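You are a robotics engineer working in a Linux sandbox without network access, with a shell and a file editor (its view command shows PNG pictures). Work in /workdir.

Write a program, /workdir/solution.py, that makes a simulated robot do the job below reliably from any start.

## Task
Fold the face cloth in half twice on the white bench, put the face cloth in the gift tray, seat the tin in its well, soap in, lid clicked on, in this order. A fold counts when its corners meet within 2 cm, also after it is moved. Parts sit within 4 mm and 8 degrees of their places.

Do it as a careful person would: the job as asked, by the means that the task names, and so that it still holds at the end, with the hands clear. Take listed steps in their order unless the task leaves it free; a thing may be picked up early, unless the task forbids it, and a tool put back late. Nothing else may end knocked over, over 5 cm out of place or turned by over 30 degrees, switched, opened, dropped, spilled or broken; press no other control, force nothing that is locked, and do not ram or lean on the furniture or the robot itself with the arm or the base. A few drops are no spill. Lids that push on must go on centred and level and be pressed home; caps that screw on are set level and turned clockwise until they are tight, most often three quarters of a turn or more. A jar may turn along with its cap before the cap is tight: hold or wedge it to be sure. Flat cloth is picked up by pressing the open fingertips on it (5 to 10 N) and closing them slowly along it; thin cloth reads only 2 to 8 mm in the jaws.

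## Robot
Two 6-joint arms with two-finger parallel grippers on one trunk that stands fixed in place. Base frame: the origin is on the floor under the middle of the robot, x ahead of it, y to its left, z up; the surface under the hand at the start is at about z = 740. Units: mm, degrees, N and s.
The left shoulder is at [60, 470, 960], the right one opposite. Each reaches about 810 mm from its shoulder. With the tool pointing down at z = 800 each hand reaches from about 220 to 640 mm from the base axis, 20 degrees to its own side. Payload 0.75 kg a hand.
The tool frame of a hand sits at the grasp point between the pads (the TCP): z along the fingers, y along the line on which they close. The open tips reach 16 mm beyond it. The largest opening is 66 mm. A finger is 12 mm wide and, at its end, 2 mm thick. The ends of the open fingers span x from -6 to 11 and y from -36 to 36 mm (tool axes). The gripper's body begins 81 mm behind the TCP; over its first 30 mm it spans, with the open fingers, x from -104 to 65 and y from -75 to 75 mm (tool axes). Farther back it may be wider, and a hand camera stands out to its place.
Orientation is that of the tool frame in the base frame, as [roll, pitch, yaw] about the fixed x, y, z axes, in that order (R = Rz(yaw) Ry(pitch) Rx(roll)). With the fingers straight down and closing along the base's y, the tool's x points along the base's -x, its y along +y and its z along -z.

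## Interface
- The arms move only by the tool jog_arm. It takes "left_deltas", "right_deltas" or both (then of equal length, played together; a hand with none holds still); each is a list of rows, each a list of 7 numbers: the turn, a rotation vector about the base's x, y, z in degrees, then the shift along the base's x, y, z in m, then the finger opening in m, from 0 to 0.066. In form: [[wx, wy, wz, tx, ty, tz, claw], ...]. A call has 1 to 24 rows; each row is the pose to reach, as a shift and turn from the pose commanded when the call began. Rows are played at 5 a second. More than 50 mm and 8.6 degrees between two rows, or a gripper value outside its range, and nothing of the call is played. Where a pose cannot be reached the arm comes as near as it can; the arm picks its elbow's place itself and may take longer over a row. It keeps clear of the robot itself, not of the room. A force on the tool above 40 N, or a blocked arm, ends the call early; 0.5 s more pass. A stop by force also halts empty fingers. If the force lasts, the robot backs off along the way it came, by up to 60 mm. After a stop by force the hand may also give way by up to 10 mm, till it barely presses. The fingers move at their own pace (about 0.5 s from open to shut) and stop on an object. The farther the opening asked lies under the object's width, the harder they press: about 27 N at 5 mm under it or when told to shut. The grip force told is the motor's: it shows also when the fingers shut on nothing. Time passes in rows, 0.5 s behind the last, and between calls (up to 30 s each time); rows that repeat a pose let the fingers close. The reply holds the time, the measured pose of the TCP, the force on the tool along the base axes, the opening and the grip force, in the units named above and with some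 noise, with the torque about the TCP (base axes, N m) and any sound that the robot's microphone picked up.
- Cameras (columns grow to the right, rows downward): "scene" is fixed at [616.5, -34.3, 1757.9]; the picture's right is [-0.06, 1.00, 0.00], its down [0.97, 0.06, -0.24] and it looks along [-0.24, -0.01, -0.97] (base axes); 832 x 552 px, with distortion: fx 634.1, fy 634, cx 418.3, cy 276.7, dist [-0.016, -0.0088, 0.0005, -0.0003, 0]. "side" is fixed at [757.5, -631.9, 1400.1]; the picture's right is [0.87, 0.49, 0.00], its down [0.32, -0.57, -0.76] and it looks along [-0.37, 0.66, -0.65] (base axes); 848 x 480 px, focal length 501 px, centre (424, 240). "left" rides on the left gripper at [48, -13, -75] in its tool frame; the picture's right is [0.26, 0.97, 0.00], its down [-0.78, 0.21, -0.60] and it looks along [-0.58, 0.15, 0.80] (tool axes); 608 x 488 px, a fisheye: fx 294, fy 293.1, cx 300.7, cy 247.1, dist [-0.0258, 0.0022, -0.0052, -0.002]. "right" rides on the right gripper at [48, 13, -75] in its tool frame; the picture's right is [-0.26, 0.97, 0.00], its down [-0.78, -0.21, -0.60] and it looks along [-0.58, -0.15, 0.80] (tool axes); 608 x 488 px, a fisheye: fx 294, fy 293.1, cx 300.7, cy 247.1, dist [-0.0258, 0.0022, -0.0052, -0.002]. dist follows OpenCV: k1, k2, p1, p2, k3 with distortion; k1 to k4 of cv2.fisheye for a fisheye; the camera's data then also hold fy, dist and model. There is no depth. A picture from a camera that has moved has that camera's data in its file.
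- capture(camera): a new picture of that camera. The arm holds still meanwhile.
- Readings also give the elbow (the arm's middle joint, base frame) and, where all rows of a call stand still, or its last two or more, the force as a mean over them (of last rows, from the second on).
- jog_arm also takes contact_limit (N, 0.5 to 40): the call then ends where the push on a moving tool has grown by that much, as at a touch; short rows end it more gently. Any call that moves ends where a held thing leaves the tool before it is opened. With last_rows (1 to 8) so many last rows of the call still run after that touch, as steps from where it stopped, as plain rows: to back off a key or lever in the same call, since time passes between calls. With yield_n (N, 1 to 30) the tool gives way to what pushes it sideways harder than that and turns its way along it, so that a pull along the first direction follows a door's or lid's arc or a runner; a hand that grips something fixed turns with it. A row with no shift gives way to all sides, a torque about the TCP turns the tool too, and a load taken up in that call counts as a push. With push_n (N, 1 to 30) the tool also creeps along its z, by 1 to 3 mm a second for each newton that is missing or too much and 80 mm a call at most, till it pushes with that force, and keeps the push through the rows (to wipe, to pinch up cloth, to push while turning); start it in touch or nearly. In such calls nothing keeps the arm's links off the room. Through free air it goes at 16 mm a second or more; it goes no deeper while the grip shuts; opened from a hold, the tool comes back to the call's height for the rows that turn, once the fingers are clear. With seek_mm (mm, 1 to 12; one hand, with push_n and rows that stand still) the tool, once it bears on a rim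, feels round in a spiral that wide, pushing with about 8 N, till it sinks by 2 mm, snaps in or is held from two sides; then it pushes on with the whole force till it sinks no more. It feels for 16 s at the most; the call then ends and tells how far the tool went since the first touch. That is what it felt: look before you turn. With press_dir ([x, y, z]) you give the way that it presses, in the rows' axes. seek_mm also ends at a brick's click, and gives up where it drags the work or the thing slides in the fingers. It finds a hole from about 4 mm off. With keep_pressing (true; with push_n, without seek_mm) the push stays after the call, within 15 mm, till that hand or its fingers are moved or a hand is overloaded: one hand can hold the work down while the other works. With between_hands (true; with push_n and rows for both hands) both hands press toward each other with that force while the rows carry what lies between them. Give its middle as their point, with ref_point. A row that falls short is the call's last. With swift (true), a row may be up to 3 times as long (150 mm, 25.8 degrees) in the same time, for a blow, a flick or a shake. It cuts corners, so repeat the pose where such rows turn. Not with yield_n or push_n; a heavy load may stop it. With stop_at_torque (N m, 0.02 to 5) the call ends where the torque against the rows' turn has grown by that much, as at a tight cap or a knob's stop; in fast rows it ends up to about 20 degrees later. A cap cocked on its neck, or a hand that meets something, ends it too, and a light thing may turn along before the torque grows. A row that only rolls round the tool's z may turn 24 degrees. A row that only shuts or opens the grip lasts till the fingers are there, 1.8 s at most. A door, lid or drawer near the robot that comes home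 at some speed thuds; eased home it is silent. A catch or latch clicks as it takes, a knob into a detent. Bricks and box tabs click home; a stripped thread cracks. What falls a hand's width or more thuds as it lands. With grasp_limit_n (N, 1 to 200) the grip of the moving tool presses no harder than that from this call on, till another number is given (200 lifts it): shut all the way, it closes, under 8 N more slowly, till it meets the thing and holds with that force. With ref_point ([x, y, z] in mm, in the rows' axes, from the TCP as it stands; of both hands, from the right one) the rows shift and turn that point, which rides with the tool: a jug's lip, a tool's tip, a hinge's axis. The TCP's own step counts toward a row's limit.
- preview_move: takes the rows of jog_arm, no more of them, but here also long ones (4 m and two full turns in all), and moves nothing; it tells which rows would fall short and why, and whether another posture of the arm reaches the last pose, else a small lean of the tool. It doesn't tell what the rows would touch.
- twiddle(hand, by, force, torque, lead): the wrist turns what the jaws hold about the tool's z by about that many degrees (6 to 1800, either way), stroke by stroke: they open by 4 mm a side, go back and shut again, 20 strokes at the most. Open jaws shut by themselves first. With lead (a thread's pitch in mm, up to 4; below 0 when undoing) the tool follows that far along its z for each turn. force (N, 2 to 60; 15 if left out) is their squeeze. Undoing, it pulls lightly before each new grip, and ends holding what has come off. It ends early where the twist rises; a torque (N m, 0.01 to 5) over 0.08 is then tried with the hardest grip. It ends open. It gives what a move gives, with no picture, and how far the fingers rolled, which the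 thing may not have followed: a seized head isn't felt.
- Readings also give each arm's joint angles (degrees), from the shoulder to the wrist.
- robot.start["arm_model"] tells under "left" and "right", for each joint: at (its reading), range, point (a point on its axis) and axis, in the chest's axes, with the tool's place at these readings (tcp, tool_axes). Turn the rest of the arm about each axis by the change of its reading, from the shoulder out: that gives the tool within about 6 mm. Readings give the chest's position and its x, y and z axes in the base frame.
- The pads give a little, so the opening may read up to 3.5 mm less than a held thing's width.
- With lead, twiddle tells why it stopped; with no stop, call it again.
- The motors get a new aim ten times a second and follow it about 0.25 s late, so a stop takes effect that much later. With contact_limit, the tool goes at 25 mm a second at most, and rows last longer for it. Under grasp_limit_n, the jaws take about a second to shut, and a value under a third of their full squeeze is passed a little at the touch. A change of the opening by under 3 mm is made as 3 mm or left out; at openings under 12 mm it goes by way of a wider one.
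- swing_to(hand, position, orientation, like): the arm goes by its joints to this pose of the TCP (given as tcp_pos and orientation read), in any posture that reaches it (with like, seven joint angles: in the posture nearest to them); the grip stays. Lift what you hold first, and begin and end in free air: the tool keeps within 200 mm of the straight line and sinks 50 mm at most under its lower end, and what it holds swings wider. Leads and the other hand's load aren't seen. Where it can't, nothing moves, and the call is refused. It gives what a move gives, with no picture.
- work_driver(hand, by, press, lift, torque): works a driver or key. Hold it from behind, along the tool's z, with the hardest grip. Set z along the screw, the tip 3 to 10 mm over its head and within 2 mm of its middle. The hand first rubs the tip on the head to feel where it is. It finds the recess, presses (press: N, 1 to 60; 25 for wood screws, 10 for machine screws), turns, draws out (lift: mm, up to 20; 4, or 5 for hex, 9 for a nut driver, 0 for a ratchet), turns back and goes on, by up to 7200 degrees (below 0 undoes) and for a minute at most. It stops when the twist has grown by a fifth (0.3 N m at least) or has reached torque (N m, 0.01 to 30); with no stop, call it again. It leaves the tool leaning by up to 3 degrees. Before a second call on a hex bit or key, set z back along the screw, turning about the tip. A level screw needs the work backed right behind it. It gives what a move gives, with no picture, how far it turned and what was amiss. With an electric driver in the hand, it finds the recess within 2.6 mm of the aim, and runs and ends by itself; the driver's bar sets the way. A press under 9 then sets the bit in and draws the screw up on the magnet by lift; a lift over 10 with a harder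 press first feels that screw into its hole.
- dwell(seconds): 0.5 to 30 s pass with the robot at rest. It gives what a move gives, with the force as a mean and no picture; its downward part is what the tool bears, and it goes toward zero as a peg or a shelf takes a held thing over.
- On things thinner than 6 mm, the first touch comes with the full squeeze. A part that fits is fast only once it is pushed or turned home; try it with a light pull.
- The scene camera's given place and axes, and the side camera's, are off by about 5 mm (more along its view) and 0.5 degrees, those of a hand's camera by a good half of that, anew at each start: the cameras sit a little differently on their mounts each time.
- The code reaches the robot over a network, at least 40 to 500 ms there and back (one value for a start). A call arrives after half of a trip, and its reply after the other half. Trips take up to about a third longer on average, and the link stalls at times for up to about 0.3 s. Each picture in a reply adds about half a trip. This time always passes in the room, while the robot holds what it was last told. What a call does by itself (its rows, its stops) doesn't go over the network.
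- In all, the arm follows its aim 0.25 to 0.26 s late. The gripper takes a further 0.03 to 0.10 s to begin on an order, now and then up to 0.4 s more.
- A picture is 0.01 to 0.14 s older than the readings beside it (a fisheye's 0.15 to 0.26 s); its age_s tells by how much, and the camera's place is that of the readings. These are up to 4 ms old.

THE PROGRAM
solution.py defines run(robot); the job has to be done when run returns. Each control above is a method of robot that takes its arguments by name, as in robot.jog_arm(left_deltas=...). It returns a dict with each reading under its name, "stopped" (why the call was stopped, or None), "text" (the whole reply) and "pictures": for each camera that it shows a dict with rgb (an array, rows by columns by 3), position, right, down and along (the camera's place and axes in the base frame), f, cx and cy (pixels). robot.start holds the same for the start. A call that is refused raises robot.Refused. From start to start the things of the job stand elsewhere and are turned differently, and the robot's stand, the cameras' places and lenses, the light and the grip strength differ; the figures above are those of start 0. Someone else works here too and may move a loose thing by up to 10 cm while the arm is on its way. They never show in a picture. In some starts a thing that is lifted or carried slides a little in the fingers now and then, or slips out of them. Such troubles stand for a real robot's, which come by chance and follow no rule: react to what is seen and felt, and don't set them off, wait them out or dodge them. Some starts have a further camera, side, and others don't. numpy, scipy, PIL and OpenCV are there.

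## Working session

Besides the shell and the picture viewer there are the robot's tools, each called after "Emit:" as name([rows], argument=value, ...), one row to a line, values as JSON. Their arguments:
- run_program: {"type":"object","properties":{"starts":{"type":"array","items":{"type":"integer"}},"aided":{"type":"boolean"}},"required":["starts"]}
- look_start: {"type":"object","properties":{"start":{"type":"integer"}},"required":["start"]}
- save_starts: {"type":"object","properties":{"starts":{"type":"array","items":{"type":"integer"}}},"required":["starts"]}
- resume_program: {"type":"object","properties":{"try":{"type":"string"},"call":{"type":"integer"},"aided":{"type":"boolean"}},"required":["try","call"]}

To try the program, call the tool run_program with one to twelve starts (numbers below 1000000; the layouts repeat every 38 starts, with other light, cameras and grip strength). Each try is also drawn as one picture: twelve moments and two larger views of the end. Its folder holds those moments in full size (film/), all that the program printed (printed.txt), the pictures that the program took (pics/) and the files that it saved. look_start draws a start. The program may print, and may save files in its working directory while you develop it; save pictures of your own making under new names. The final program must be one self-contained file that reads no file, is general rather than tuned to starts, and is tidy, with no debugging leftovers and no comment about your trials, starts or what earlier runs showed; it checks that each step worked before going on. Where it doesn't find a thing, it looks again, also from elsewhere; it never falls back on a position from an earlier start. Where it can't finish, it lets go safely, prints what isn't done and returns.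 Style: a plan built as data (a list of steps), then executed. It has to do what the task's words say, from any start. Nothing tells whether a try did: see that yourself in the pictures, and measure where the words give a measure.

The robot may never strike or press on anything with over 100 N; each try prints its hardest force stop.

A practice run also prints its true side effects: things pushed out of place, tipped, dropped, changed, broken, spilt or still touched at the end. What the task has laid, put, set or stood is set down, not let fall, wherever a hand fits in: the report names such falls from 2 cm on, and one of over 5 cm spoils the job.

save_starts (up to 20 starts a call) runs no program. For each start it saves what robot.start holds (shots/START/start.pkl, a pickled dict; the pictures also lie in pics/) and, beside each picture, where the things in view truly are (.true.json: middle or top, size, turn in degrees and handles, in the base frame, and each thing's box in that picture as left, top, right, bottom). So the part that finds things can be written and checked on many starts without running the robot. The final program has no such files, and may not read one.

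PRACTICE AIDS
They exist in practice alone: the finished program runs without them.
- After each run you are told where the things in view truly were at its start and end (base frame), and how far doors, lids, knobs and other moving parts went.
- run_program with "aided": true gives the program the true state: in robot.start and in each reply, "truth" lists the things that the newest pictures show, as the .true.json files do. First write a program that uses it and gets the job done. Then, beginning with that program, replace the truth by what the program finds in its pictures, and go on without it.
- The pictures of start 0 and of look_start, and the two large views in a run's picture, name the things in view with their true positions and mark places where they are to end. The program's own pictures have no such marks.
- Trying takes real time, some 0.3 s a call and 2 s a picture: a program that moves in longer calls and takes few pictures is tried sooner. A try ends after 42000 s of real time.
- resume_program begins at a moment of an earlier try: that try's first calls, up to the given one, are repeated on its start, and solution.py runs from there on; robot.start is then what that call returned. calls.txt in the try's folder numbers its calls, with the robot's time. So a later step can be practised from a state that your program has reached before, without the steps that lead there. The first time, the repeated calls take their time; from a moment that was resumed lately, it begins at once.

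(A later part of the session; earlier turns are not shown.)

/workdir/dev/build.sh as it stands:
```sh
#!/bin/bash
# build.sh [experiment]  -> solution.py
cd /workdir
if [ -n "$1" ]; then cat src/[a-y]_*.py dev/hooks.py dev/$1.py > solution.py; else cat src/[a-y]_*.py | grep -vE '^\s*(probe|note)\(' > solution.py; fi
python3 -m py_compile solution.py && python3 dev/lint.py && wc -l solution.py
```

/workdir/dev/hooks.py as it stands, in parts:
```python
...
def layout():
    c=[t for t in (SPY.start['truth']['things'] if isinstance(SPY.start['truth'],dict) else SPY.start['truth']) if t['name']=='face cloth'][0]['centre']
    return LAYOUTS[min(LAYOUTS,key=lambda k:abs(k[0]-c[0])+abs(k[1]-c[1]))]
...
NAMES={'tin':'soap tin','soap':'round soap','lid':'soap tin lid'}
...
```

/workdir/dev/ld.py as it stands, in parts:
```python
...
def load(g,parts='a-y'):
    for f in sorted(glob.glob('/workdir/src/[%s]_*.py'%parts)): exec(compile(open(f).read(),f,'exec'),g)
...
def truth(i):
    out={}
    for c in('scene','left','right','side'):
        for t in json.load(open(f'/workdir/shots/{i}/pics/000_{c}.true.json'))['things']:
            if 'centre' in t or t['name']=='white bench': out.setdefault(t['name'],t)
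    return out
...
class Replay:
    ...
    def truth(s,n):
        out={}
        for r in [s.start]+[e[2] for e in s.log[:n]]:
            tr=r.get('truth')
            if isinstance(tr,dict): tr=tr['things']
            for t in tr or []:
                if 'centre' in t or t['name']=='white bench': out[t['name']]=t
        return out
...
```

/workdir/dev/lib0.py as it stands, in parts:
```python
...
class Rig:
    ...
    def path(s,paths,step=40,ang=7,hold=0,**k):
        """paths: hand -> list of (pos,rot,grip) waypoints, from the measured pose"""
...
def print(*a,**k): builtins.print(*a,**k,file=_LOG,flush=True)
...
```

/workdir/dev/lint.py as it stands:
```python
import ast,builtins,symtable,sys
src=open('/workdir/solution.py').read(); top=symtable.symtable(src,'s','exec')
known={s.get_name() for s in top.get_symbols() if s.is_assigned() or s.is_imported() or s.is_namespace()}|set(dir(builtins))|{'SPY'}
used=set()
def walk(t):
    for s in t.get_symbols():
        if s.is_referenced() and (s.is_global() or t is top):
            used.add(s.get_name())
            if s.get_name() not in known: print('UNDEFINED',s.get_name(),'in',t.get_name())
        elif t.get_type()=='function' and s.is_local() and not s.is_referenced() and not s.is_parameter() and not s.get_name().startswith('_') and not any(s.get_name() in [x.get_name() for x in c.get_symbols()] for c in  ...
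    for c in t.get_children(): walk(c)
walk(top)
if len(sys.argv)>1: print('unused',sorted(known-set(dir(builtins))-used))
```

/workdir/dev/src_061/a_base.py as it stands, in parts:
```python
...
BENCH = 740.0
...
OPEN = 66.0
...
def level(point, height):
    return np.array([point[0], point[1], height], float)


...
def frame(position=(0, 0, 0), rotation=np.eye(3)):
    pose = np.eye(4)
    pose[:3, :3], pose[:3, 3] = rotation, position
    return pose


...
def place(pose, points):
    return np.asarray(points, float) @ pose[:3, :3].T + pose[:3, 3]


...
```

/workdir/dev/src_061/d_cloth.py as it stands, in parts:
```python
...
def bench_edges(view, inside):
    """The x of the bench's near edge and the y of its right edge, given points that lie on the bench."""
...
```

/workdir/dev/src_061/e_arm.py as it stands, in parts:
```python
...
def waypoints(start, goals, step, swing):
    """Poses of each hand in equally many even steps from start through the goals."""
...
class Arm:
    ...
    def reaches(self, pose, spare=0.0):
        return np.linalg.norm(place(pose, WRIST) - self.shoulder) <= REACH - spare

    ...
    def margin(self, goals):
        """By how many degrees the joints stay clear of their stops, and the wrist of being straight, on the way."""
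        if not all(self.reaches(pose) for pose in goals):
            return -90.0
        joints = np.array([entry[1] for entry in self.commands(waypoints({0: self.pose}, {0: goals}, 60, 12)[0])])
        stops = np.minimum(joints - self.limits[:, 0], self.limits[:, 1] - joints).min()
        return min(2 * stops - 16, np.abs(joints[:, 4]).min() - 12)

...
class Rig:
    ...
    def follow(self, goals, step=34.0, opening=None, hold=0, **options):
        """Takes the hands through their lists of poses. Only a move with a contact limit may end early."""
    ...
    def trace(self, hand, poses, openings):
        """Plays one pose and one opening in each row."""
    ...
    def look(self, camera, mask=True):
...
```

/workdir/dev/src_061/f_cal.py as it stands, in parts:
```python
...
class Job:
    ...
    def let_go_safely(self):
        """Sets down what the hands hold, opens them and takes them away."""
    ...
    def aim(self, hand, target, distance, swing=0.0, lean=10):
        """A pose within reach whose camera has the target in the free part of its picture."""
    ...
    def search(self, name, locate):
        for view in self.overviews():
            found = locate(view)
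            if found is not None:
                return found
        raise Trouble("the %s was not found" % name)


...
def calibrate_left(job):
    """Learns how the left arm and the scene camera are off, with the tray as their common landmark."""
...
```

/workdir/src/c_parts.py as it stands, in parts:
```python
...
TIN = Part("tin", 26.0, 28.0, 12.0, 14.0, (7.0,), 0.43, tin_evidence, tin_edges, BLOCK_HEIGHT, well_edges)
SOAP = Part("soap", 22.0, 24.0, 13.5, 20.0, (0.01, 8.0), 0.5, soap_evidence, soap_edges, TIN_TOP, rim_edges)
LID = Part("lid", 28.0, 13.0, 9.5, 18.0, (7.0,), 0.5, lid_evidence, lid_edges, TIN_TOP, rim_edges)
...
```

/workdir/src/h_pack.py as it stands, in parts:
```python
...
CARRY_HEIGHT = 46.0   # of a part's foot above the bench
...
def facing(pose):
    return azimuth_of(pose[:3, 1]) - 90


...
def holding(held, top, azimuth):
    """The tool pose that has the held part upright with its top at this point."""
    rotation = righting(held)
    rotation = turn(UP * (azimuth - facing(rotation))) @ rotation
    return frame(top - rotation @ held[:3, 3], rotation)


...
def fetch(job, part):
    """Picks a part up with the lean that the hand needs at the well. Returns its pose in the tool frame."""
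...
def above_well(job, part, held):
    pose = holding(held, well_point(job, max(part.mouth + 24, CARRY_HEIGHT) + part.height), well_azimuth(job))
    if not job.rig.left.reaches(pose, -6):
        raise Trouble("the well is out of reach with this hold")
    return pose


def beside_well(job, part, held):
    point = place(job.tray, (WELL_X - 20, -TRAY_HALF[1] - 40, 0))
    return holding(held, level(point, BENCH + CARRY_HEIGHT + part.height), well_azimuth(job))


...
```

```bash
cd /workdir && cat src/e_arm.py src/f_cal.py
```

```text
# ---------------------------------------------------------------- the arms

def tool_pose(target, azimuth, lean=0.0, roll=0.0, point=(0, 0, 0)):
    """Puts a point of the tool frame on the target, with the hand facing the azimuth.

    lean swings the fingertips forward about the line on which they close, roll swings them to the left.
    """
    rotation = turn(UP * azimuth) @ turn([roll, 0, 0]) @ turn([0, -lean, 0]) @ np.diag([-1.0, 1.0, -1.0])
    return frame(target - rotation @ np.asarray(point, float), rotation)


def waypoints(start, goals, step, swing):
    """Poses of each hand in equally many even steps from start through the goals."""
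    poses = {hand: [] for hand in goals}
    for ends in zip(*goals.values()):
        ends = dict(zip(goals, ends))
        gaps = {hand: step_between(start[hand], ends[hand]) for hand in goals}
        count = int(max(max(np.linalg.norm(gap[:3]) / step, np.linalg.norm(gap[3:]) / swing) for gap in gaps.values())) + 1
        for hand in goals:
            poses[hand] += [nudged(start[hand], gaps[hand] * (k + 1) / count) for k in range(count)]
        start = ends
    return poses


class Arm:
    """An arm's joints, with what is learnt about where its tool and camera truly are."""

    def __init__(self, hand, start):
        model = start["arm_model"][hand]
        chest = frame(start["chest position"], np.array(start["chest axes"], float).T)
        self.hand = hand
        self.moving = [i for i, axis in enumerate(model["axis"]) if np.any(axis)]
        self.rest = np.array(model["at"], float)[self.moving]
        self.limits = np.array(model["range"], float)[self.moving]
        self.points = place(chest, model["point"])[self.moving]
        self.axes = unit(np.array(model["axis"], float)[self.moving]) @ chest[:3, :3].T
        u, _, v = np.linalg.svd(np.array(model["tool_axes"], float).T)
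        self.rest_pose = chest @ frame(model["tcp"], u @ v)
        self.shoulder = self.points[1]
        self.offsets, self.shift, self.lead = np.zeros(6), np.zeros(3), np.zeros(6)
        self.read(start)
        self.opening = float(np.clip(self.width, 0, OPEN))
        self.stated_mount = self.mount = inverse(self.forward(self.joints)[0]) @ stated_pose(start["pictures"][hand])

    def read(self, reply):
        self.joints = np.array(reply[self.hand + "_joint angles"], float)[self.moving]
        self.width = float(reply[self.hand + "_grip_width"])
        self.force = np.array(reply[self.hand + "_force"], float)
        roll, pitch, yaw = reply[self.hand + "_orientation"]
        stated = frame(reply[self.hand + "_tcp_pos"], turn([0, 0, yaw]) @ turn([0, pitch, 0]) @ turn([roll, 0, 0]))
        self.joints = self.backward(stated, self.joints)

    def forward(self, joints):
        """The tool pose by the arm's model, and its change per degree of each joint."""
        chain, axes, points = np.eye(4), [], []
        for axis, point, angle in zip(self.axes, self.points, joints - self.rest):
            axes.append(chain[:3, :3] @ axis)
            points.append(place(chain, point))
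            rotation = turn(axis * angle)
            chain = chain @ frame(point - rotation @ point, rotation)
        pose = chain @ self.rest_pose
        return pose, np.hstack([np.radians(np.cross(axes, pose[:3, 3] - points)), axes]).T

    def backward(self, pose, joints):
        for _ in range(25):
            reached, slopes = self.forward(joints)
            gap = step_between(reached, pose)
            if np.abs(gap).max() < 0.005:
                break
            joints = joints + np.clip(np.linalg.solve(slopes.T @ slopes + 1e-3 * np.eye(6), slopes.T @ gap), -15, 15)
        return joints

    def true_pose(self, joints):
        return moved(self.forward(joints + self.offsets)[0], self.shift)

    @property
    def pose(self):
        return self.true_pose(self.joints)

    @property
    def tips(self):
        return place(self.pose, FINGERTIPS)

    def reaches(self, pose, spare=0.0):
        return np.linalg.norm(place(pose, WRIST) - self.shoulder) <= REACH - spare

    def toward(self, point):
        return azimuth_of(point - self.shoulder)

    def raised_to(self, height):
        """The present pose lifted to at least this height, and drawn in where the arm's length demands it."""
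        pose = moved(self.pose, UP * max(0, height - self.pose[2, 3]))
        while not self.reaches(pose, -8):
            pose = moved(pose, -5 * heading(self.toward(pose[:3, 3])))
        return pose

    def least_lean(self, poses_at, least=0, most=45):
        """The smallest lean at which all the poses that poses_at(lean) lists are within reach."""
        for lean in range(least, most + 1):
            if all(self.reaches(pose) for pose in poses_at(lean)):
                return lean
        raise Trouble("out of the %s hand's reach" % self.hand)

    def margin(self, goals):
        """By how many degrees the joints stay clear of their stops, and the wrist of being straight, on the way."""
        if not all(self.reaches(pose) for pose in goals):
            return -90.0
        joints = np.array([entry[1] for entry in self.commands(waypoints({0: self.pose}, {0: goals}, 60, 12)[0])])
        stops = np.minimum(joints - self.limits[:, 0], self.limits[:, 1] - joints).min()
        return min(2 * stops - 16, np.abs(joints[:, 4]).min() - 12)

    def commands(self, poses):
        """For each true pose: the command that leads every joint by its play, the joints and that lead."""
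        joints, lead, plan = self.joints, self.lead, []
        for pose in poses:
            goal = self.backward(moved(pose, -self.shift), joints + self.offsets) - self.offsets
            joints, lead = goal, np.clip(lead + 12 * (goal - joints), -PLAY, PLAY)
            plan.append((self.forward(joints + lead)[0], joints, lead))
        return plan


def reaching(arm, point, azimuth, least=0, roll=0.0):
    """The most upright pose within reach that has the fingertips on the point."""
    def pose(lean):
        return tool_pose(point, azimuth, lean, roll, FINGERTIPS)
    return pose(arm.least_lean(lambda lean: [pose(lean)], least))


def tilted_into_reach(arm, pose):
    """The pose tilted about its fingertips toward the shoulder, as far as the arm's length demands."""
    tips = place(pose, FINGERTIPS)
    axis = heading(arm.toward(tips) - 90)

    def tilted(angle):
        return nudged(pose, np.r_[0, 0, 0, axis * angle], tips)
    return tilted(arm.least_lean(lambda angle: [tilted(angle)]))


class Rig:
    """The robot, moved and seen through in the true world frame."""

    def __init__(self, robot):
        self.robot = robot
        self.arms = {hand: Arm(hand, robot.start) for hand in HANDS}
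        self.left, self.right = self.arms["left"], self.arms["right"]
        self.sounds = ""
        self.fixed = {name: stated_pose(picture) for name, picture in robot.start["pictures"].items() if name not in HANDS}
        self.whites = {name: View(picture, stated_pose(picture)).white for name, picture in robot.start["pictures"].items()}

    def jog(self, rows, **options):
        try:
            reply = self.robot.jog_arm(**{hand + "_deltas": rows[hand] for hand in rows}, **options)
        except self.robot.Refused as refusal:
            raise Trouble("move refused: %s" % refusal)
        for arm in self.arms.values():
            arm.read(reply)
        for hand in rows:
            self.arms[hand].opening = rows[hand][-1][6] * 1000
        self.sounds += str(reply.get("heard") or "")
        return reply

    def follow(self, goals, step=34.0, opening=None, hold=0, **options):
        """Takes the hands through their lists of poses. Only a move with a contact limit may end early."""
        poses = waypoints({hand: self.arms[hand].pose for hand in goals}, goals, step, 6.5)
        count = len(next(iter(poses.values())))
        plans = {hand: self.arms[hand].commands(poses[hand]) for hand in goals}
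        before = {hand: self.arms[hand].forward(self.arms[hand].joints + self.arms[hand].lead)[0] for hand in goals}
        commands = waypoints(before, {hand: [entry[0] for entry in plans[hand]] for hand in goals}, 49.0, 8.4)
        for hand in goals:
            commands[hand] += commands[hand][-1:] * hold
        total = len(next(iter(commands.values())))
        for first in range(0, total, 24):
            rows = {}
            for hand in goals:
                claw = (self.arms[hand].opening if opening is None else opening) / 1000
                steps = [step_between(before[hand], pose) for pose in commands[hand][first:first + 24]]
                rows[hand] = [[*map(float, gap[3:]), *map(float, gap[:3] / 1000), float(claw)] for gap in steps]
                before[hand] = commands[hand][first:first + 24][-1]
            reply = self.jog(rows, **options)
            if reply["stopped"]:
                break
        for hand in goals:
            _, joints, lead = plans[hand][count - 1]
            arm = self.arms[hand]
            arm.lead = np.clip(lead + (0 if reply["stopped"] else joints - arm.joints), -PLAY, PLAY)
        if reply["stopped"] and "contact_limit" not in options:
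            raise Trouble("move stopped: %s" % reply["stopped"])
        return reply

    def trace(self, hand, poses, openings):
        """Plays one pose and one opening in each row."""
        arm = self.arms[hand]
        plan, before = arm.commands(poses), arm.forward(arm.joints + arm.lead)[0]
        for first in range(0, len(plan), 24):
            commands = [entry[0] for entry in plan[first:first + 24]]
            steps = [step_between(before, command) for command in commands]
            self.jog({hand: [[*map(float, gap[3:]), *map(float, gap[:3] / 1000), float(opening / 1000)]
                             for gap, opening in zip(steps, openings[first:])]})
            before = commands[-1]
        arm.lead = plan[-1][2]

    def go(self, goals, within=3.0, tries=5, **options):
        """Follows the poses, then corrects until the hands are that close to the last ones."""
        self.follow(goals, **options)
        for _ in range(tries):
            off = {hand: poses[-1:] for hand, poses in goals.items() if self.distance(hand, poses[-1]) > within}
            if not off:
                return
            self.follow(off, hold=1)

    def settle(self, hand, pose, within=1.0, tries=4):
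        """Comes down onto the pose with every joint running the same way each time, so that its play does not matter."""
        arm = self.arms[hand]
        above, goal = (entry[1] for entry in arm.commands([moved(pose, UP * 12), pose]))
        way = np.where(goal > above - 0.05, 1, -1)
        run_up = way * np.maximum(np.abs(goal - above), 2.8 * PLAY + 0.5)
        for _ in range(tries):
            self.follow({hand: [arm.true_pose(goal - run_up * share) for share in (1, 1, 0.7, 0.45, 0.25, 0.1, 0)]}, hold=2)
            arm.lead = way * PLAY
            miss = arm.tips - place(pose, FINGERTIPS)
            if np.linalg.norm(miss * [1, 1, 0.4]) < within:
                break

    def sink(self, hand, depth):
        """Goes straight down from where the hand has settled, which keeps each joint on its side of its play."""
        claw = self.arms[hand].opening / 1000
        self.jog({hand: [[0.0] * 5 + [float(-depth * share / 1000), claw] for share in (0.25, 0.5, 0.75, 1, 1, 1)]})

    def distance(self, hand, pose):
        gap = step_between(self.arms[hand].pose, pose)
        return max(np.linalg.norm(gap[:3]), np.linalg.norm(gap[3:]))

    def grip(self, hands, opening, rows=2, **options):
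        return self.jog({hand: [[0.0] * 6 + [opening / 1000]] * rows for hand in hands}, **options)

    def press(self, hand, force, openings):
        """Pushes down while the fingers go through the openings. The wrist gives outward under load, so the push is aimed inward."""
        arm = self.arms[hand]
        slant = np.radians(np.clip(75 - np.linalg.norm((arm.tips - arm.shoulder)[:2]) / 15, 0, 50))
        direction = -UP * np.cos(slant) - heading(arm.toward(arm.tips)) * np.sin(slant)
        for _ in range(4):
            reply = self.jog({hand: [[0.0] * 6 + [opening / 1000] for opening in openings]}, grasp_limit_n=200,
                             push_n=float(max(force * np.cos(slant), 1)), press_dir=direction.tolist())
            if "left the tool" not in str(reply["stopped"]):
                break
            openings = openings[int(np.argmin(np.abs(np.subtract(openings, arm.width)))):]

    def look(self, camera, mask=True):
        picture = self.robot.capture(camera=camera)["pictures"][camera]
        if camera not in HANDS:
            return View(picture, self.fixed[camera], self.whites[camera])
        arm = self.arms[camera]
        arm.joints = arm.backward(stated_pose(picture) @ inverse(arm.stated_mount), arm.joints)
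        view = View(picture, arm.pose @ arm.mount, self.whites[camera])
        for body in finger_bodies(arm.width) if mask else ():
            view.hide(place(arm.pose, body))
        return view


# ---------------------------------------------------------------- getting ready

class Job:
    """The robot and what is known about the work so far."""

    def __init__(self, robot):
        self.rig = Rig(robot)
        self.tray = self.scene = self.near_edge = None
        self.free_spot = None       # a place on the bench that is clear once the cloth has gone
        self.bottom_corner = None   # where the lowest of the folded cloth's four corners lies
        self.way_down = {}          # for each hand that holds something: poses that lead to a place for putting it down
        self.let_go_at = {}         # for each part that was taken to the well: where its top was left

    def let_go_safely(self):
        """Sets down what the hands hold, opens them and takes them away."""
        rig, way_down, self.way_down = self.rig, self.way_down, {}
        with suppress(Trouble):
            for hand in way_down:
                rig.grip([hand], 0)
            if any(rig.arms[hand].width > 2 for hand in way_down):
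                rig.follow({hand: [rig.arms[hand].raised_to(poses[0][2, 3])] + poses for hand, poses in way_down.items()}, step=16, hold=2)
        for hand, arm in rig.arms.items():
            with suppress(Trouble):
                rig.grip([hand], min(arm.width + 24, OPEN), 3)
                self.park([hand])

    def park(self, hands=HANDS):
        """Lifts the hands and takes them out to their own sides, clear of the work and of the cameras' view."""
        goals = {}
        for hand in hands:
            arm = self.rig.arms[hand]
            rest = tool_pose(level(arm.shoulder + [280, SIDE[hand] * 10, 0], BENCH + 230), 0)
            if self.rig.distance(hand, rest) > 25:
                goals[hand] = [arm.raised_to(BENCH + 130), rest]
        if goals:
            self.rig.follow(goals, step=44, hold=1)

    def aim(self, hand, target, distance, swing=0.0, lean=10):
        """A pose within reach whose camera has the target in the free part of its picture."""
        arm = self.rig.arms[hand]
        for extra in range(0, 300, 20):
            for angle in range(lean, 51, 2):
                pose = tool_pose(target, arm.toward(target) + swing, angle,
                                 point=(30 - 0.22 * (distance + extra + 75), 0, distance + extra))
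                if arm.reaches(pose, 8):
                    return pose
        raise Trouble("no view within reach")

    def overviews(self):
        """Views of the bench with the hands out of the way: from the scene camera, then from each hand."""
        self.park()
        self.scene = self.rig.look("scene")
        yield self.scene
        for hand in HANDS:
            self.rig.follow({hand: [self.aim(hand, np.array([520, SIDE[hand] * 170, BENCH]), 330)]}, step=44, hold=2)
            view = self.rig.look(hand)
            self.park([hand])
            yield view

    def search(self, name, locate):
        for view in self.overviews():
            found = locate(view)
            if found is not None:
                return found
        raise Trouble("the %s was not found" % name)


def update_tray(job, scene):
    """Finds the tray anew where arm and cloth leave it in sight, and returns by how much it has moved."""
    covered = (scene.teal > 0.1) | ((scene.light < 0.4) & (scene.warm < 0.1))
    covered = cv2.dilate(cv2.morphologyEx(covered.astype(np.uint8), cv2.MORPH_OPEN, np.ones((4, 4))), np.ones((5, 5)))
    view, before = scene.posed(scene.pose), job.tray
    view.clear = scene.clear * (1 - covered)
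    fit = find_tray(view, [15, 15, 0.5, 0.1, 0.1, 5], azimuth_of(job.tray[:3, 0]))
    if fit:
        job.tray = upright(fit.pose)
    return np.linalg.norm(step_between(before, job.tray))


def over_tray(job, point, margin=0.0):
    return np.all(np.abs(place(inverse(job.tray), point)[:2]) < np.add(TRAY_HALF, margin))


def sight(job, hand, target, locate):
    """Views a landmark from three sides. Returns the joints and its pose in the camera's frame for each.

    The fingers in these pictures show how the camera sits on the hand.
    """
    rig, arm = job.rig, job.rig.arms[hand]
    views = []
    for swing, lean, distance in ((0, 20, 200), (25, 30, 230), (-25, 14, 220)):
        rig.follow({hand: [job.aim(hand, target, distance, swing, lean)]}, step=44, opening=OPEN, hold=2)
        views.append((rig.look(hand, mask=False), arm.joints))
    job.park([hand])
    fingers = fit_shape([view.posed(arm.stated_mount) for view, _ in views], finger_edges, np.eye(4),
                        [2.5] * 3 + [0.2] * 3, (28, 20, 12, 8, 5, 3, 2), arm.stated_mount[:3, 3])
    if fingers.support < 0.6:
        raise Trouble("the %s fingers were not recognised" % hand)
    arm.mount = inverse(fingers.pose) @ arm.stated_mount
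    sightings = []
    for view, joints in views:
        view.pose = arm.true_pose(joints) @ arm.mount
        for body in finger_bodies(OPEN):
            view.hide(place(arm.true_pose(joints), body))
        fit = locate(view)
        if fit and fit.support > 0.55 and fit.seen > 0.4:
            sightings.append((joints, inverse(view.pose) @ fit.pose))
    if len(sightings) < 2:
        raise Trouble("the %s hand did not see its landmark" % hand)
    return sightings


def adjust(arm, sightings, landmark, freedom):
    """Learns the arm's errors from sightings of a landmark on the bench, and returns where that truly lies."""
    mount = arm.mount

    def located(x):
        return nudged(landmark, np.array([x[0], x[1], 0, 0, 0, x[2]]))

    def misfit(x):
        arm.offsets, arm.shift, arm.mount = x[3:9], x[9:12], nudged(mount, x[12:])
        gaps = [step_between(arm.true_pose(joints) @ arm.mount @ seen, located(x)) for joints, seen in sightings]
        return (np.array(gaps) / [0.7, 0.7, 0.7, 0.2, 0.2, 0.2]).ravel()

    spread = freedom + [0.5, 0.4, 0.4, 2, 2, 2] + [3] * 3 + [0.4] * 3 + [0.2] * 3
    x = np.zeros(len(spread))
    for scale in (100, 10, 2):
        x = solve(misfit, x, spread, scale, rounds=3)
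    if np.abs(misfit(x)).max() > 8:
        arm.offsets, arm.shift = np.zeros(6), np.zeros(3)
        raise Trouble("the %s hand's views do not agree" % arm.hand)
    return located(x)


def calibrate_left(job):
    """Learns how the left arm and the scene camera are off, with the tray as their common landmark."""
    rig = job.rig
    rough = job.search("tray", lambda view: find_tray(view, [15, 15, 8, 0.5, 0.5, 5]))
    yaw = azimuth_of(rough.pose[:3, 0])
    guess = upright(rough.pose)
    sightings = sight(job, "left", guess[:3, 3], lambda view: find_tray(view, [20, 20, 15, 3, 3, 5], yaw))
    job.tray = adjust(rig.left, sightings, guess, [8, 8, 1])
    scene = rig.look("scene")
    fit = fit_tray([scene], job.tray, [5, 5, 8, 0.5, 0.5, 0.5], scene.pose[:3, 3])
    if fit.support < 0.55:
        raise Trouble("the tray has moved")
    rig.fixed["scene"] = job.tray @ inverse(fit.pose) @ scene.pose


def calibrate_right(job):
    """Learns how the right arm is off, with the cloth as the landmark."""
    outline = job.search("cloth", cloth_outline)
    job.near_edge = bench_edges(job.scene, outline)[0]
    landmark = frame(outline.mean(0))
    edges = [outline_edge(outline - outline.mean(0))]
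    sightings = sight(job, "right", landmark[:3, 3], lambda view: fit_shape(
        [view], lambda _eye: edges, landmark, [20, 20, 15, 3, 3, 5], (45, 30, 15, 8, 4, 3, 2)))
    adjust(job.rig.right, sightings, landmark, [1, 1, 0.2])
```

```bash
cd /workdir && cat > dev/t127.py <<'E'
import sys,glob,pickle,numpy as np
np.set_printoptions(precision=1,suppress=True,linewidth=200)
out=[]
for run in '046 047 048 049 050 051 052 053 054 055 056 057'.split():
  for d in sorted(glob.glob('runs/%s_start*'%run)):
    try: L=pickle.load(open(d+'/log.pkl','rb'))
    except Exception: continue
    pr={}
    for p in L['extra'].get('probe',[]): pr.setdefault(p[0],p)
    if 'carried' not in pr: continue
    f=pr['fold2'][2]; K=pr['fold2'][5]; c=pr['carried'][2]; inv=np.linalg.inv(K)
    fk=(f@inv[:3,:3].T+inv[:3,3])
    l=pr['lift3']; A=np.linalg.inv(l[8]['left']); lc=l[2]@A[:3,:3].T+A[:3,3]
    sp=lambda q:np.linalg.norm(q[:,None,:2]-q[:,:2],axis=2).max()
    out.append((l[4]['left'],d[5:],pr['pinch3'][4]['left'],pr['hang3'][4]['left'],fk[:,:2].ravel().round().astype(int),round(sp(f)),round(sp(c)),np.linalg.norm(c[3,:2]-c[:3,:2].mean(0)).round()))
out.sort(key=lambda r:r[0])
for r in out[:22]+out[-6:]: print(*r)
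w=np.array([r[0] for r in out]); print(len(w),np.percentile(w,[5,10,25,50,75,95]))
F=np.array([r[4] for r in out]); print(F.mean(0),F.std(0)); print(F[:,6:].min(0),F[:,6:].max(0))
E
python3 dev/t127.py
```

```text
7.8 049_start2167 8.4 7.8 [-8  0 -1 -3  9  7 -2  1] 18 25 21.0
8.2 046_start2069 8.6 8.2 [-6  3 -2 -5 11 -3  1  2] 18 24 20.0
8.4 046_start2060 8.9 8.4 [ -2  -1   0   1   8  16   3 -10] 26 34 23.0
8.4 048_start2149 8.4 8.1 [-3  1 -2 -8  2 -5  2  9] 17 20 18.0
8.6 048_start2129 8.8 8.4 [-7  2 -3 -5  5  5 -3  2] 13 19 18.0
8.6 052_start2300 9.1 8.6 [ -6  -5 -10  -5   1  -1   1   1] 13 18 11.0
8.7 050_start2225 9.0 8.7 [  0  -6   4 -15  11 -10   1   4] 19 26 18.0
8.7 051_start2250 9.1 8.7 [-3 -8 -9  6 -4  8  1  1] 16 25 15.0
8.7 055_start2376 9.1 8.7 [-5 -8 -4  4  1  2  0  3] 13 12 11.0
8.8 048_start2163 9.2 8.8 [-4  2  4 -5  8  6  0  7] 13 17 9.0
8.8 051_start2260 9.2 8.8 [-5  0  0  0  6  8 -1  4] 14 16 5.0
8.8 054_start2325 9.1 8.6 [ 1 -1 -5  0 -2  5  3 11] 13 34 32.0
8.8 054_start2328 8.8 8.4 [ 0 -7 -5 -3 -4  2  1  5] 12 27 21.0
8.8 055_start2364 9.2 8.8 [ 2 -8 -2  2  4  7  0  5] 15 19 5.0
8.8 056_start2404 9.2 8.8 [  1 -11  -2   9  -2   3   0   2] 20 19 9.0
8.8 056_start2414 8.8 8.4 [  1  -4  -9 -12   0 -19   2   9] 28 21 16.0
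8.8 057_start2432 9.1 8.5 [ 1 -3 -1 -4  5  6 -3 -1] 10 15 7.0
8.9 047_start2097 9.2 8.9 [-4  2 -3 -6  4  5  0  2] 13 29 26.0
8.9 050_start2222 9.2 8.9 [ -2  -1   5 -13  11  -3   0   6] 20 28 16.0
8.9 052_start2301 9.2 8.9 [-3 -5 -4 -3  8 -3 -1  3] 12 21 0.0
8.9 054_start2335 9.1 8.6 [-2  8 -6 -7  5  3  4  5] 16 16 9.0
9.0 046_start2087 9.2 8.9 [-4  1  0 -3  5  6  1  1] 10 21 19.0
10.1 052_start2280 10.5 10.1 [-5 -2 -4  0  7  8  0  0] 15 17 2.0
10.1 055_start2357 10.6 9.9 [-8  0  1 -5 10  3 -4  5] 18 19 5.0
10.3 047_start2127 10.6 10.3 [-5  1  2 -4  8  6 -2  2] 14 15 7.0
10.4 047_start2092 10.9 10.4 [-5 -2 -2 -4  4  3 -2  5] 10 13 10.0
10.5 050_start2205 10.8 10.2 [-5  0  1 -7 11  1 -4  5] 16 18 2.0
11.9 056_start2394 12.6 11.8 [  1  -8  51 -27  -2  -1  -3  -1] 60 51 14.0
132 [ 8.7  8.8  9.   9.2  9.6 10. ]
[-2.7 -0.9 -1.4 -3.9  5.9  2.7 -0.5  3.2] [2.9 4.1 5.7 4.7 3.7 5.5 2.2 3.5]
[ -5 -10] [ 8 11]
```

```bash
cd /workdir && cat src/a_base.py | sed -n 1,115p; python3 - <<'E'
import sys; sys.path.insert(0,'dev')
from ld import *
R=Replay('060_start2474'); 
for k,v in R.truth(60).items():
    if 'soap' in k or 'board' in k: print(v)
E
cat dev/m11.py; df -h /workdir | tail -1; nproc
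```

```text
"""Folds a face cloth twice, lays it in a gift tray and packs a soap tin beside it.

Lengths are in mm, angles in degrees and forces in N. A pose is a 4 x 4 matrix.
The world frame is the base frame, with its height tied to the bench top.
"""
import copy
from collections import namedtuple
from contextlib import suppress

import cv2
import numpy as np

BENCH = 740.0
WORK_AREA = (170.0, 930.0, -620.0, 640.0)   # x from, x to, y from, y to
UP = np.array([0.0, 0.0, 1.0])
HANDS = ("left", "right")
SIDE = {"left": 1, "right": -1}
EDGE_SLOPE = 0.008                          # least change per pixel that counts as an edge

OPEN = 66.0
FINGERTIPS = (5.5, 0.0, 16.0)               # in the tool frame
WRIST = (0.0, 0.0, -200.0)
REACH = 584.0                               # from shoulder to wrist
PLAY = np.array([0.2, 0.58, 0.44, 0.07, 0.09, 0.12])   # by how much each joint trails its command

# The tray in its own frame: x runs toward the end with the well.
TRAY_HALF = (151.0, 111.0)
TRAY_WALL, TRAY_HEIGHT, TRAY_FLOOR = 6.0, 28.0, 5.0
DIVIDER_X, BLOCK_HEIGHT = 70.0, 15.0
WELL_X, WELL_RADIUS = 112.0, 26.6
COMPARTMENT_X = -37.5
TIN_TOP = 33.0                              # above the bench, when seated
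TIN_BORE = 24.7                             # radius
LID_RISE = 3.2                              # of the lid's top above the tin's, when clicked on
LID_RING = (18.0, 22.0)                     # radii of the gold ring on the lid


class Trouble(Exception):
    """A step did not go as meant and has to be begun anew."""


class Undone(Trouble):
    """The step before this one has to be done again."""


# ---------------------------------------------------------------- geometry

def unit(vector):
    vector = np.asarray(vector, float)
    return vector / np.linalg.norm(vector, axis=-1, keepdims=True)


def heading(azimuth):
    return np.array([np.cos(np.radians(azimuth)), np.sin(np.radians(azimuth)), 0.0])


def azimuth_of(vector):
    return float(np.degrees(np.arctan2(vector[1], vector[0])))


def wrapped(angle):
    return (angle + 180.0) % 360.0 - 180.0


def level(point, height):
    return np.array([point[0], point[1], height], float)


def turn(vector):
    return cv2.Rodrigues(np.radians(np.asarray(vector, float)))[0]


def turn_vector(rotation):
    skew = (rotation - rotation.T)[[2, 0, 1], [1, 2, 0]] / 2
    sine = np.linalg.norm(skew)
    return skew * np.degrees(np.arctan2(sine, (np.trace(rotation) - 1) / 2)) / max(sine, 1e-12)


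def frame(position=(0, 0, 0), rotation=np.eye(3)):
    pose = np.eye(4)
    pose[:3, :3], pose[:3, 3] = rotation, position
    return pose


def inverse(pose):
    return frame(-pose[:3, 3] @ pose[:3, :3], pose[:3, :3].T)


def place(pose, points):
    return np.asarray(points, float) @ pose[:3, :3].T + pose[:3, 3]


def nudged(pose, step, pivot=None):
    """The pose shifted by step[:3] and turned by step[3:] about the pivot or its own origin."""
    pivot, rotation = pose[:3, 3] if pivot is None else pivot, turn(step[3:])
    return frame(pivot + rotation @ (pose[:3, 3] - pivot) + step[:3], rotation @ pose[:3, :3])


def moved(pose, shift):
    return frame(pose[:3, 3] + shift, pose[:3, :3])


def step_between(start, end):
    return np.r_[end[:3, 3] - start[:3, 3], turn_vector(end[:3, :3] @ start[:3, :3].T)]


def solve(misfit, guess, spread, scale, rounds=4):
    """Robust least squares for unknowns that are expected within spread of zero."""
    x, spread = np.array(guess, float), np.asarray(spread, float)
    for _ in range(rounds):
        error = misfit(x)
        slopes = np.array([(misfit(x + dx) - error) / 1e-3 for dx in np.eye(len(x)) * 1e-3])
        weighted = slopes / (1 + (error / scale) ** 2)
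        x -= np.linalg.solve(weighted @ slopes.T + np.diag(spread ** -2.0), weighted @ error + x / spread ** 2)
    return x
import sys,json,traceback; sys.path.insert(0,'/workdir/dev'); from mock import *
import os; os.chdir('/tmp')
G={}; exec(open('/workdir/solution.py').read(),G); globals().update({k:v for k,v in G.items() if k[0]!='_'})
G['probe']=G['note']=lambda *a,**k:None; G['check_hold']=G['check_unmoved']=lambda *a:None
def rect(c,w,h,az=0):
    P=[c+heading(az)*a*w/2+heading(az+90)*b*h/2 for a,b in((-1,1),(-1,-1),(1,-1),(1,1),(-1,1))]
    return np.vstack([np.linspace(p,q,int(np.linalg.norm(q-p)),endpoint=False) for p,q in zip(P,P[1:])])
for n in map(int,sys.argv[1:]) if sys.argv[1:] else range(38):
    m=Mock(G,n); job=Job(m)
    try:
        job.park(); job.scene=job.rig.look('scene'); job.tray=find_tray(job.scene,[15,15,8,.5,.5,5]).pose; job.tray=frame(level(job.tray[:3,3],740),turn(UP*azimuth_of(job.tray[:3,0])))
        T=json.load(open('/workdir/shots/%d/pics/000_scene.true.json'%n))['things']
        pts=np.vstack([np.array(t['centre'])-[0,28,0] for t in T if 'centre' in t and t['name'] in('soap tin','soap tin lid','round soap')]+[np.array(t['centre'])-[0,135,0] for t in T if 'centre' in t and t['name']=='tin board']+[place(job.tray,(151,-111,0))])
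        G['clutter']=lambda v:np.repeat(pts,5,0)
        C=np.array([t for t in T if t['name']=='face cloth'][0]['own_corners'],float); o0=rect(C.mean(0),303,303,(azimuth_of(C[1]-C[0])+45)%90-45)
        s=frame(folding_site(job.scene,o0)); far,ll=s[:2,3]
        o1=rect(place(s,(-76,-151,3)),152,302); o2=rect(place(s,(-66,-88,3)),152,152); o3=rect(place(job.tray,(COMPARTMENT_X,0,10)),152,152,azimuth_of(job.tray[:3,0])+90)
        G['cloth_end']=lambda *a:0
        for f,o,o_ in((fold_away,o0,o1),(fold_across,o1,o1),(carry_cloth,o2,o2),(carry_cloth,o3,o3)):
            G['cloth_outline']=lambda v,h=3:o_; G['survey_cloth']=lambda job,n,o=o:(job.park(),o)[1]; f(job); assert not job.way_down
        for v in job.overviews(): pass
        print('%d:%d,%d'%(n,far,ll),m.worst[:1] or '',end=' ')
    except Exception: print('\n',n,[l.strip()[17:60] for l in traceback.format_exc().split("\n") if "line" in l][1:4],traceback.format_exc().split('\n')[-2])
/dev/vda        252G  9.4G   72G  12% /
2Traceback (most recent call last):
  File "<stdin>", line 3, in <module>
  File "/workdir/dev/ld.py", line 34, in __init__
    s.dir='/workdir/runs/'+run; s.d=pickle.load(open(s.dir+'/log.pkl','rb')); s.log=s.d['log']; s.n=0
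                                                ~~~~^^^^^^^^^^^^^^^^^^^^^^^
FileNotFoundError: [Errno 2] No such file or directory: '/workdir/runs/060_start2474/log.pkl'
```

```bash
cd /workdir && python3 - <<'E'
import sys; sys.path.insert(0,'dev')
from ld import *
R=Replay('059_start2474'); 
for k,v in R.truth(60).items():
    if 'soap' in k or 'board' in k: print(v)
E
cat > dev/x33.py <<'E'
# drops along the way to the well; views for tilted parts
def drop(job, part, rnd):
    rig, arm = job.rig, job.rig.left
    held = fetch(job, part)
    top = place(arm.pose, held[:3, 3])
    lifted = holding(held, level(top, max(BENCH + CARRY_HEIGHT + part.height, top[2] + 22)), facing(arm.pose))
    rig.follow({"left": [lifted]}, step=14, hold=1)
    home = HOME.setdefault(part.name, lifted)
    home = holding(held, level(place(home, held[:3, 3]), BENCH + CARRY_HEIGHT + part.height), facing(home))
    if arm.reaches(home): rig.follow({"left": [home]}, step=26, hold=1)
    goals = [beside_well(job, part, held), above_well(job, part, held)]
    poses = waypoints({0: arm.pose}, {0: goals}, 26, 6.5)[0][:24]
    k = int(rnd.integers(1, len(poses) - 1)); poses = poses[:k + 2]
    job.way_down = {}
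    rig.trace("left", poses, [0] * k + [2 * part.radius + 5] * 2)
    job.let_go_at[part.name] = place(arm.pose, held[:3, 3])
    job.let_go_safely(); rig.look("scene")
    t = dict(SPY.truth[NAMES[part.name]]); calls = [len(SPY.log)]
    if t['tilt'] > 9 and t['centre'][2] > 730:
        c = place(SPY.W, t['centre']) + np.r_[rnd.normal(size=2) * 8, 0]
        for swing, lean, dist in ((0, 10, 110), (55, 15, 110), (-55, 15, 110)):
            with suppress(Trouble):
                pose = job.aim("left", c, dist, swing, lean)
                if arm.margin([pose]) > -20:
                    rig.follow({"left": [pose]}, step=44, opening=OPEN, hold=2); rig.look("left"); calls.append(len(SPY.log))
    SPY.extra.setdefault('drops', []).append((part.name, t, calls, job.let_go_at[part.name], SPY.W, job.tray))
    print('%s z%d t%d;' % (part.name[0], t['centre'][2] - 740, t['tilt']), end=' ')
HOME = {}
def experiment(job):
    calibrate_left(job); t=SPY.truth['gift tray']; SPY.W=frame(job.tray[:3,3]-level(t['centre'],740))
    outline = job.search("cloth", cloth_outline); job.near_edge = bench_edges(job.scene, outline)[0]
    job.free_spot = np.array([job.near_edge + 60, 0, 740.])
    rnd, lost = np.random.default_rng(layout()), set()
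    for part in (TIN, TIN, TIN, SOAP, TIN, LID, TIN, SOAP, TIN, LID):
        if part.name in lost: continue
        for _ in range(2):
            try: drop(job, part, rnd); break
            except Trouble as e:
                print('[%s]' % str(e)[4:26], end=' '); job.let_go_safely()
                if 'not found' in str(e): lost.add(part.name); break
E
dev/build.sh x33
```

```text
{'name': 'soap tin', 'centre': [567.0, 199.0, 781.0], 'size': [52.0, 52.0, 28.0], 'yaw': 126.0, 'tilt': 5, 'foot_top_z': [764.0, 797.0]}
{'name': 'round soap', 'centre': [568.0, 199.0, 782.0], 'size': [44.0, 44.0, 24.0], 'yaw': 23.0, 'tilt': 5, 'foot_top_z': [768.0, 796.0]}
{'name': 'soap tin lid', 'centre': [331.0, 190.0, 752.0], 'size': [58.0, 56.0, 13.0], 'yaw': 15.0, 'tilt': 11, 'foot_top_z': [739.0, 764.0]}
{'name': 'tin board', 'centre': [366.0, 305.0, 743.0], 'size': [270.0, 85.0, 6.0], 'yaw': -90.0, 'tilt': 0, 'foot_top_z': [740.0, 746.0]}
{'name': 'shirt board', 'centre': [510.0, 660.0, 743.0], 'size': [300.0, 370.0, 6.0], 'yaw': -90.0, 'tilt': 0, 'foot_top_z': [740.0, 746.0]}
1874 solution.py
```

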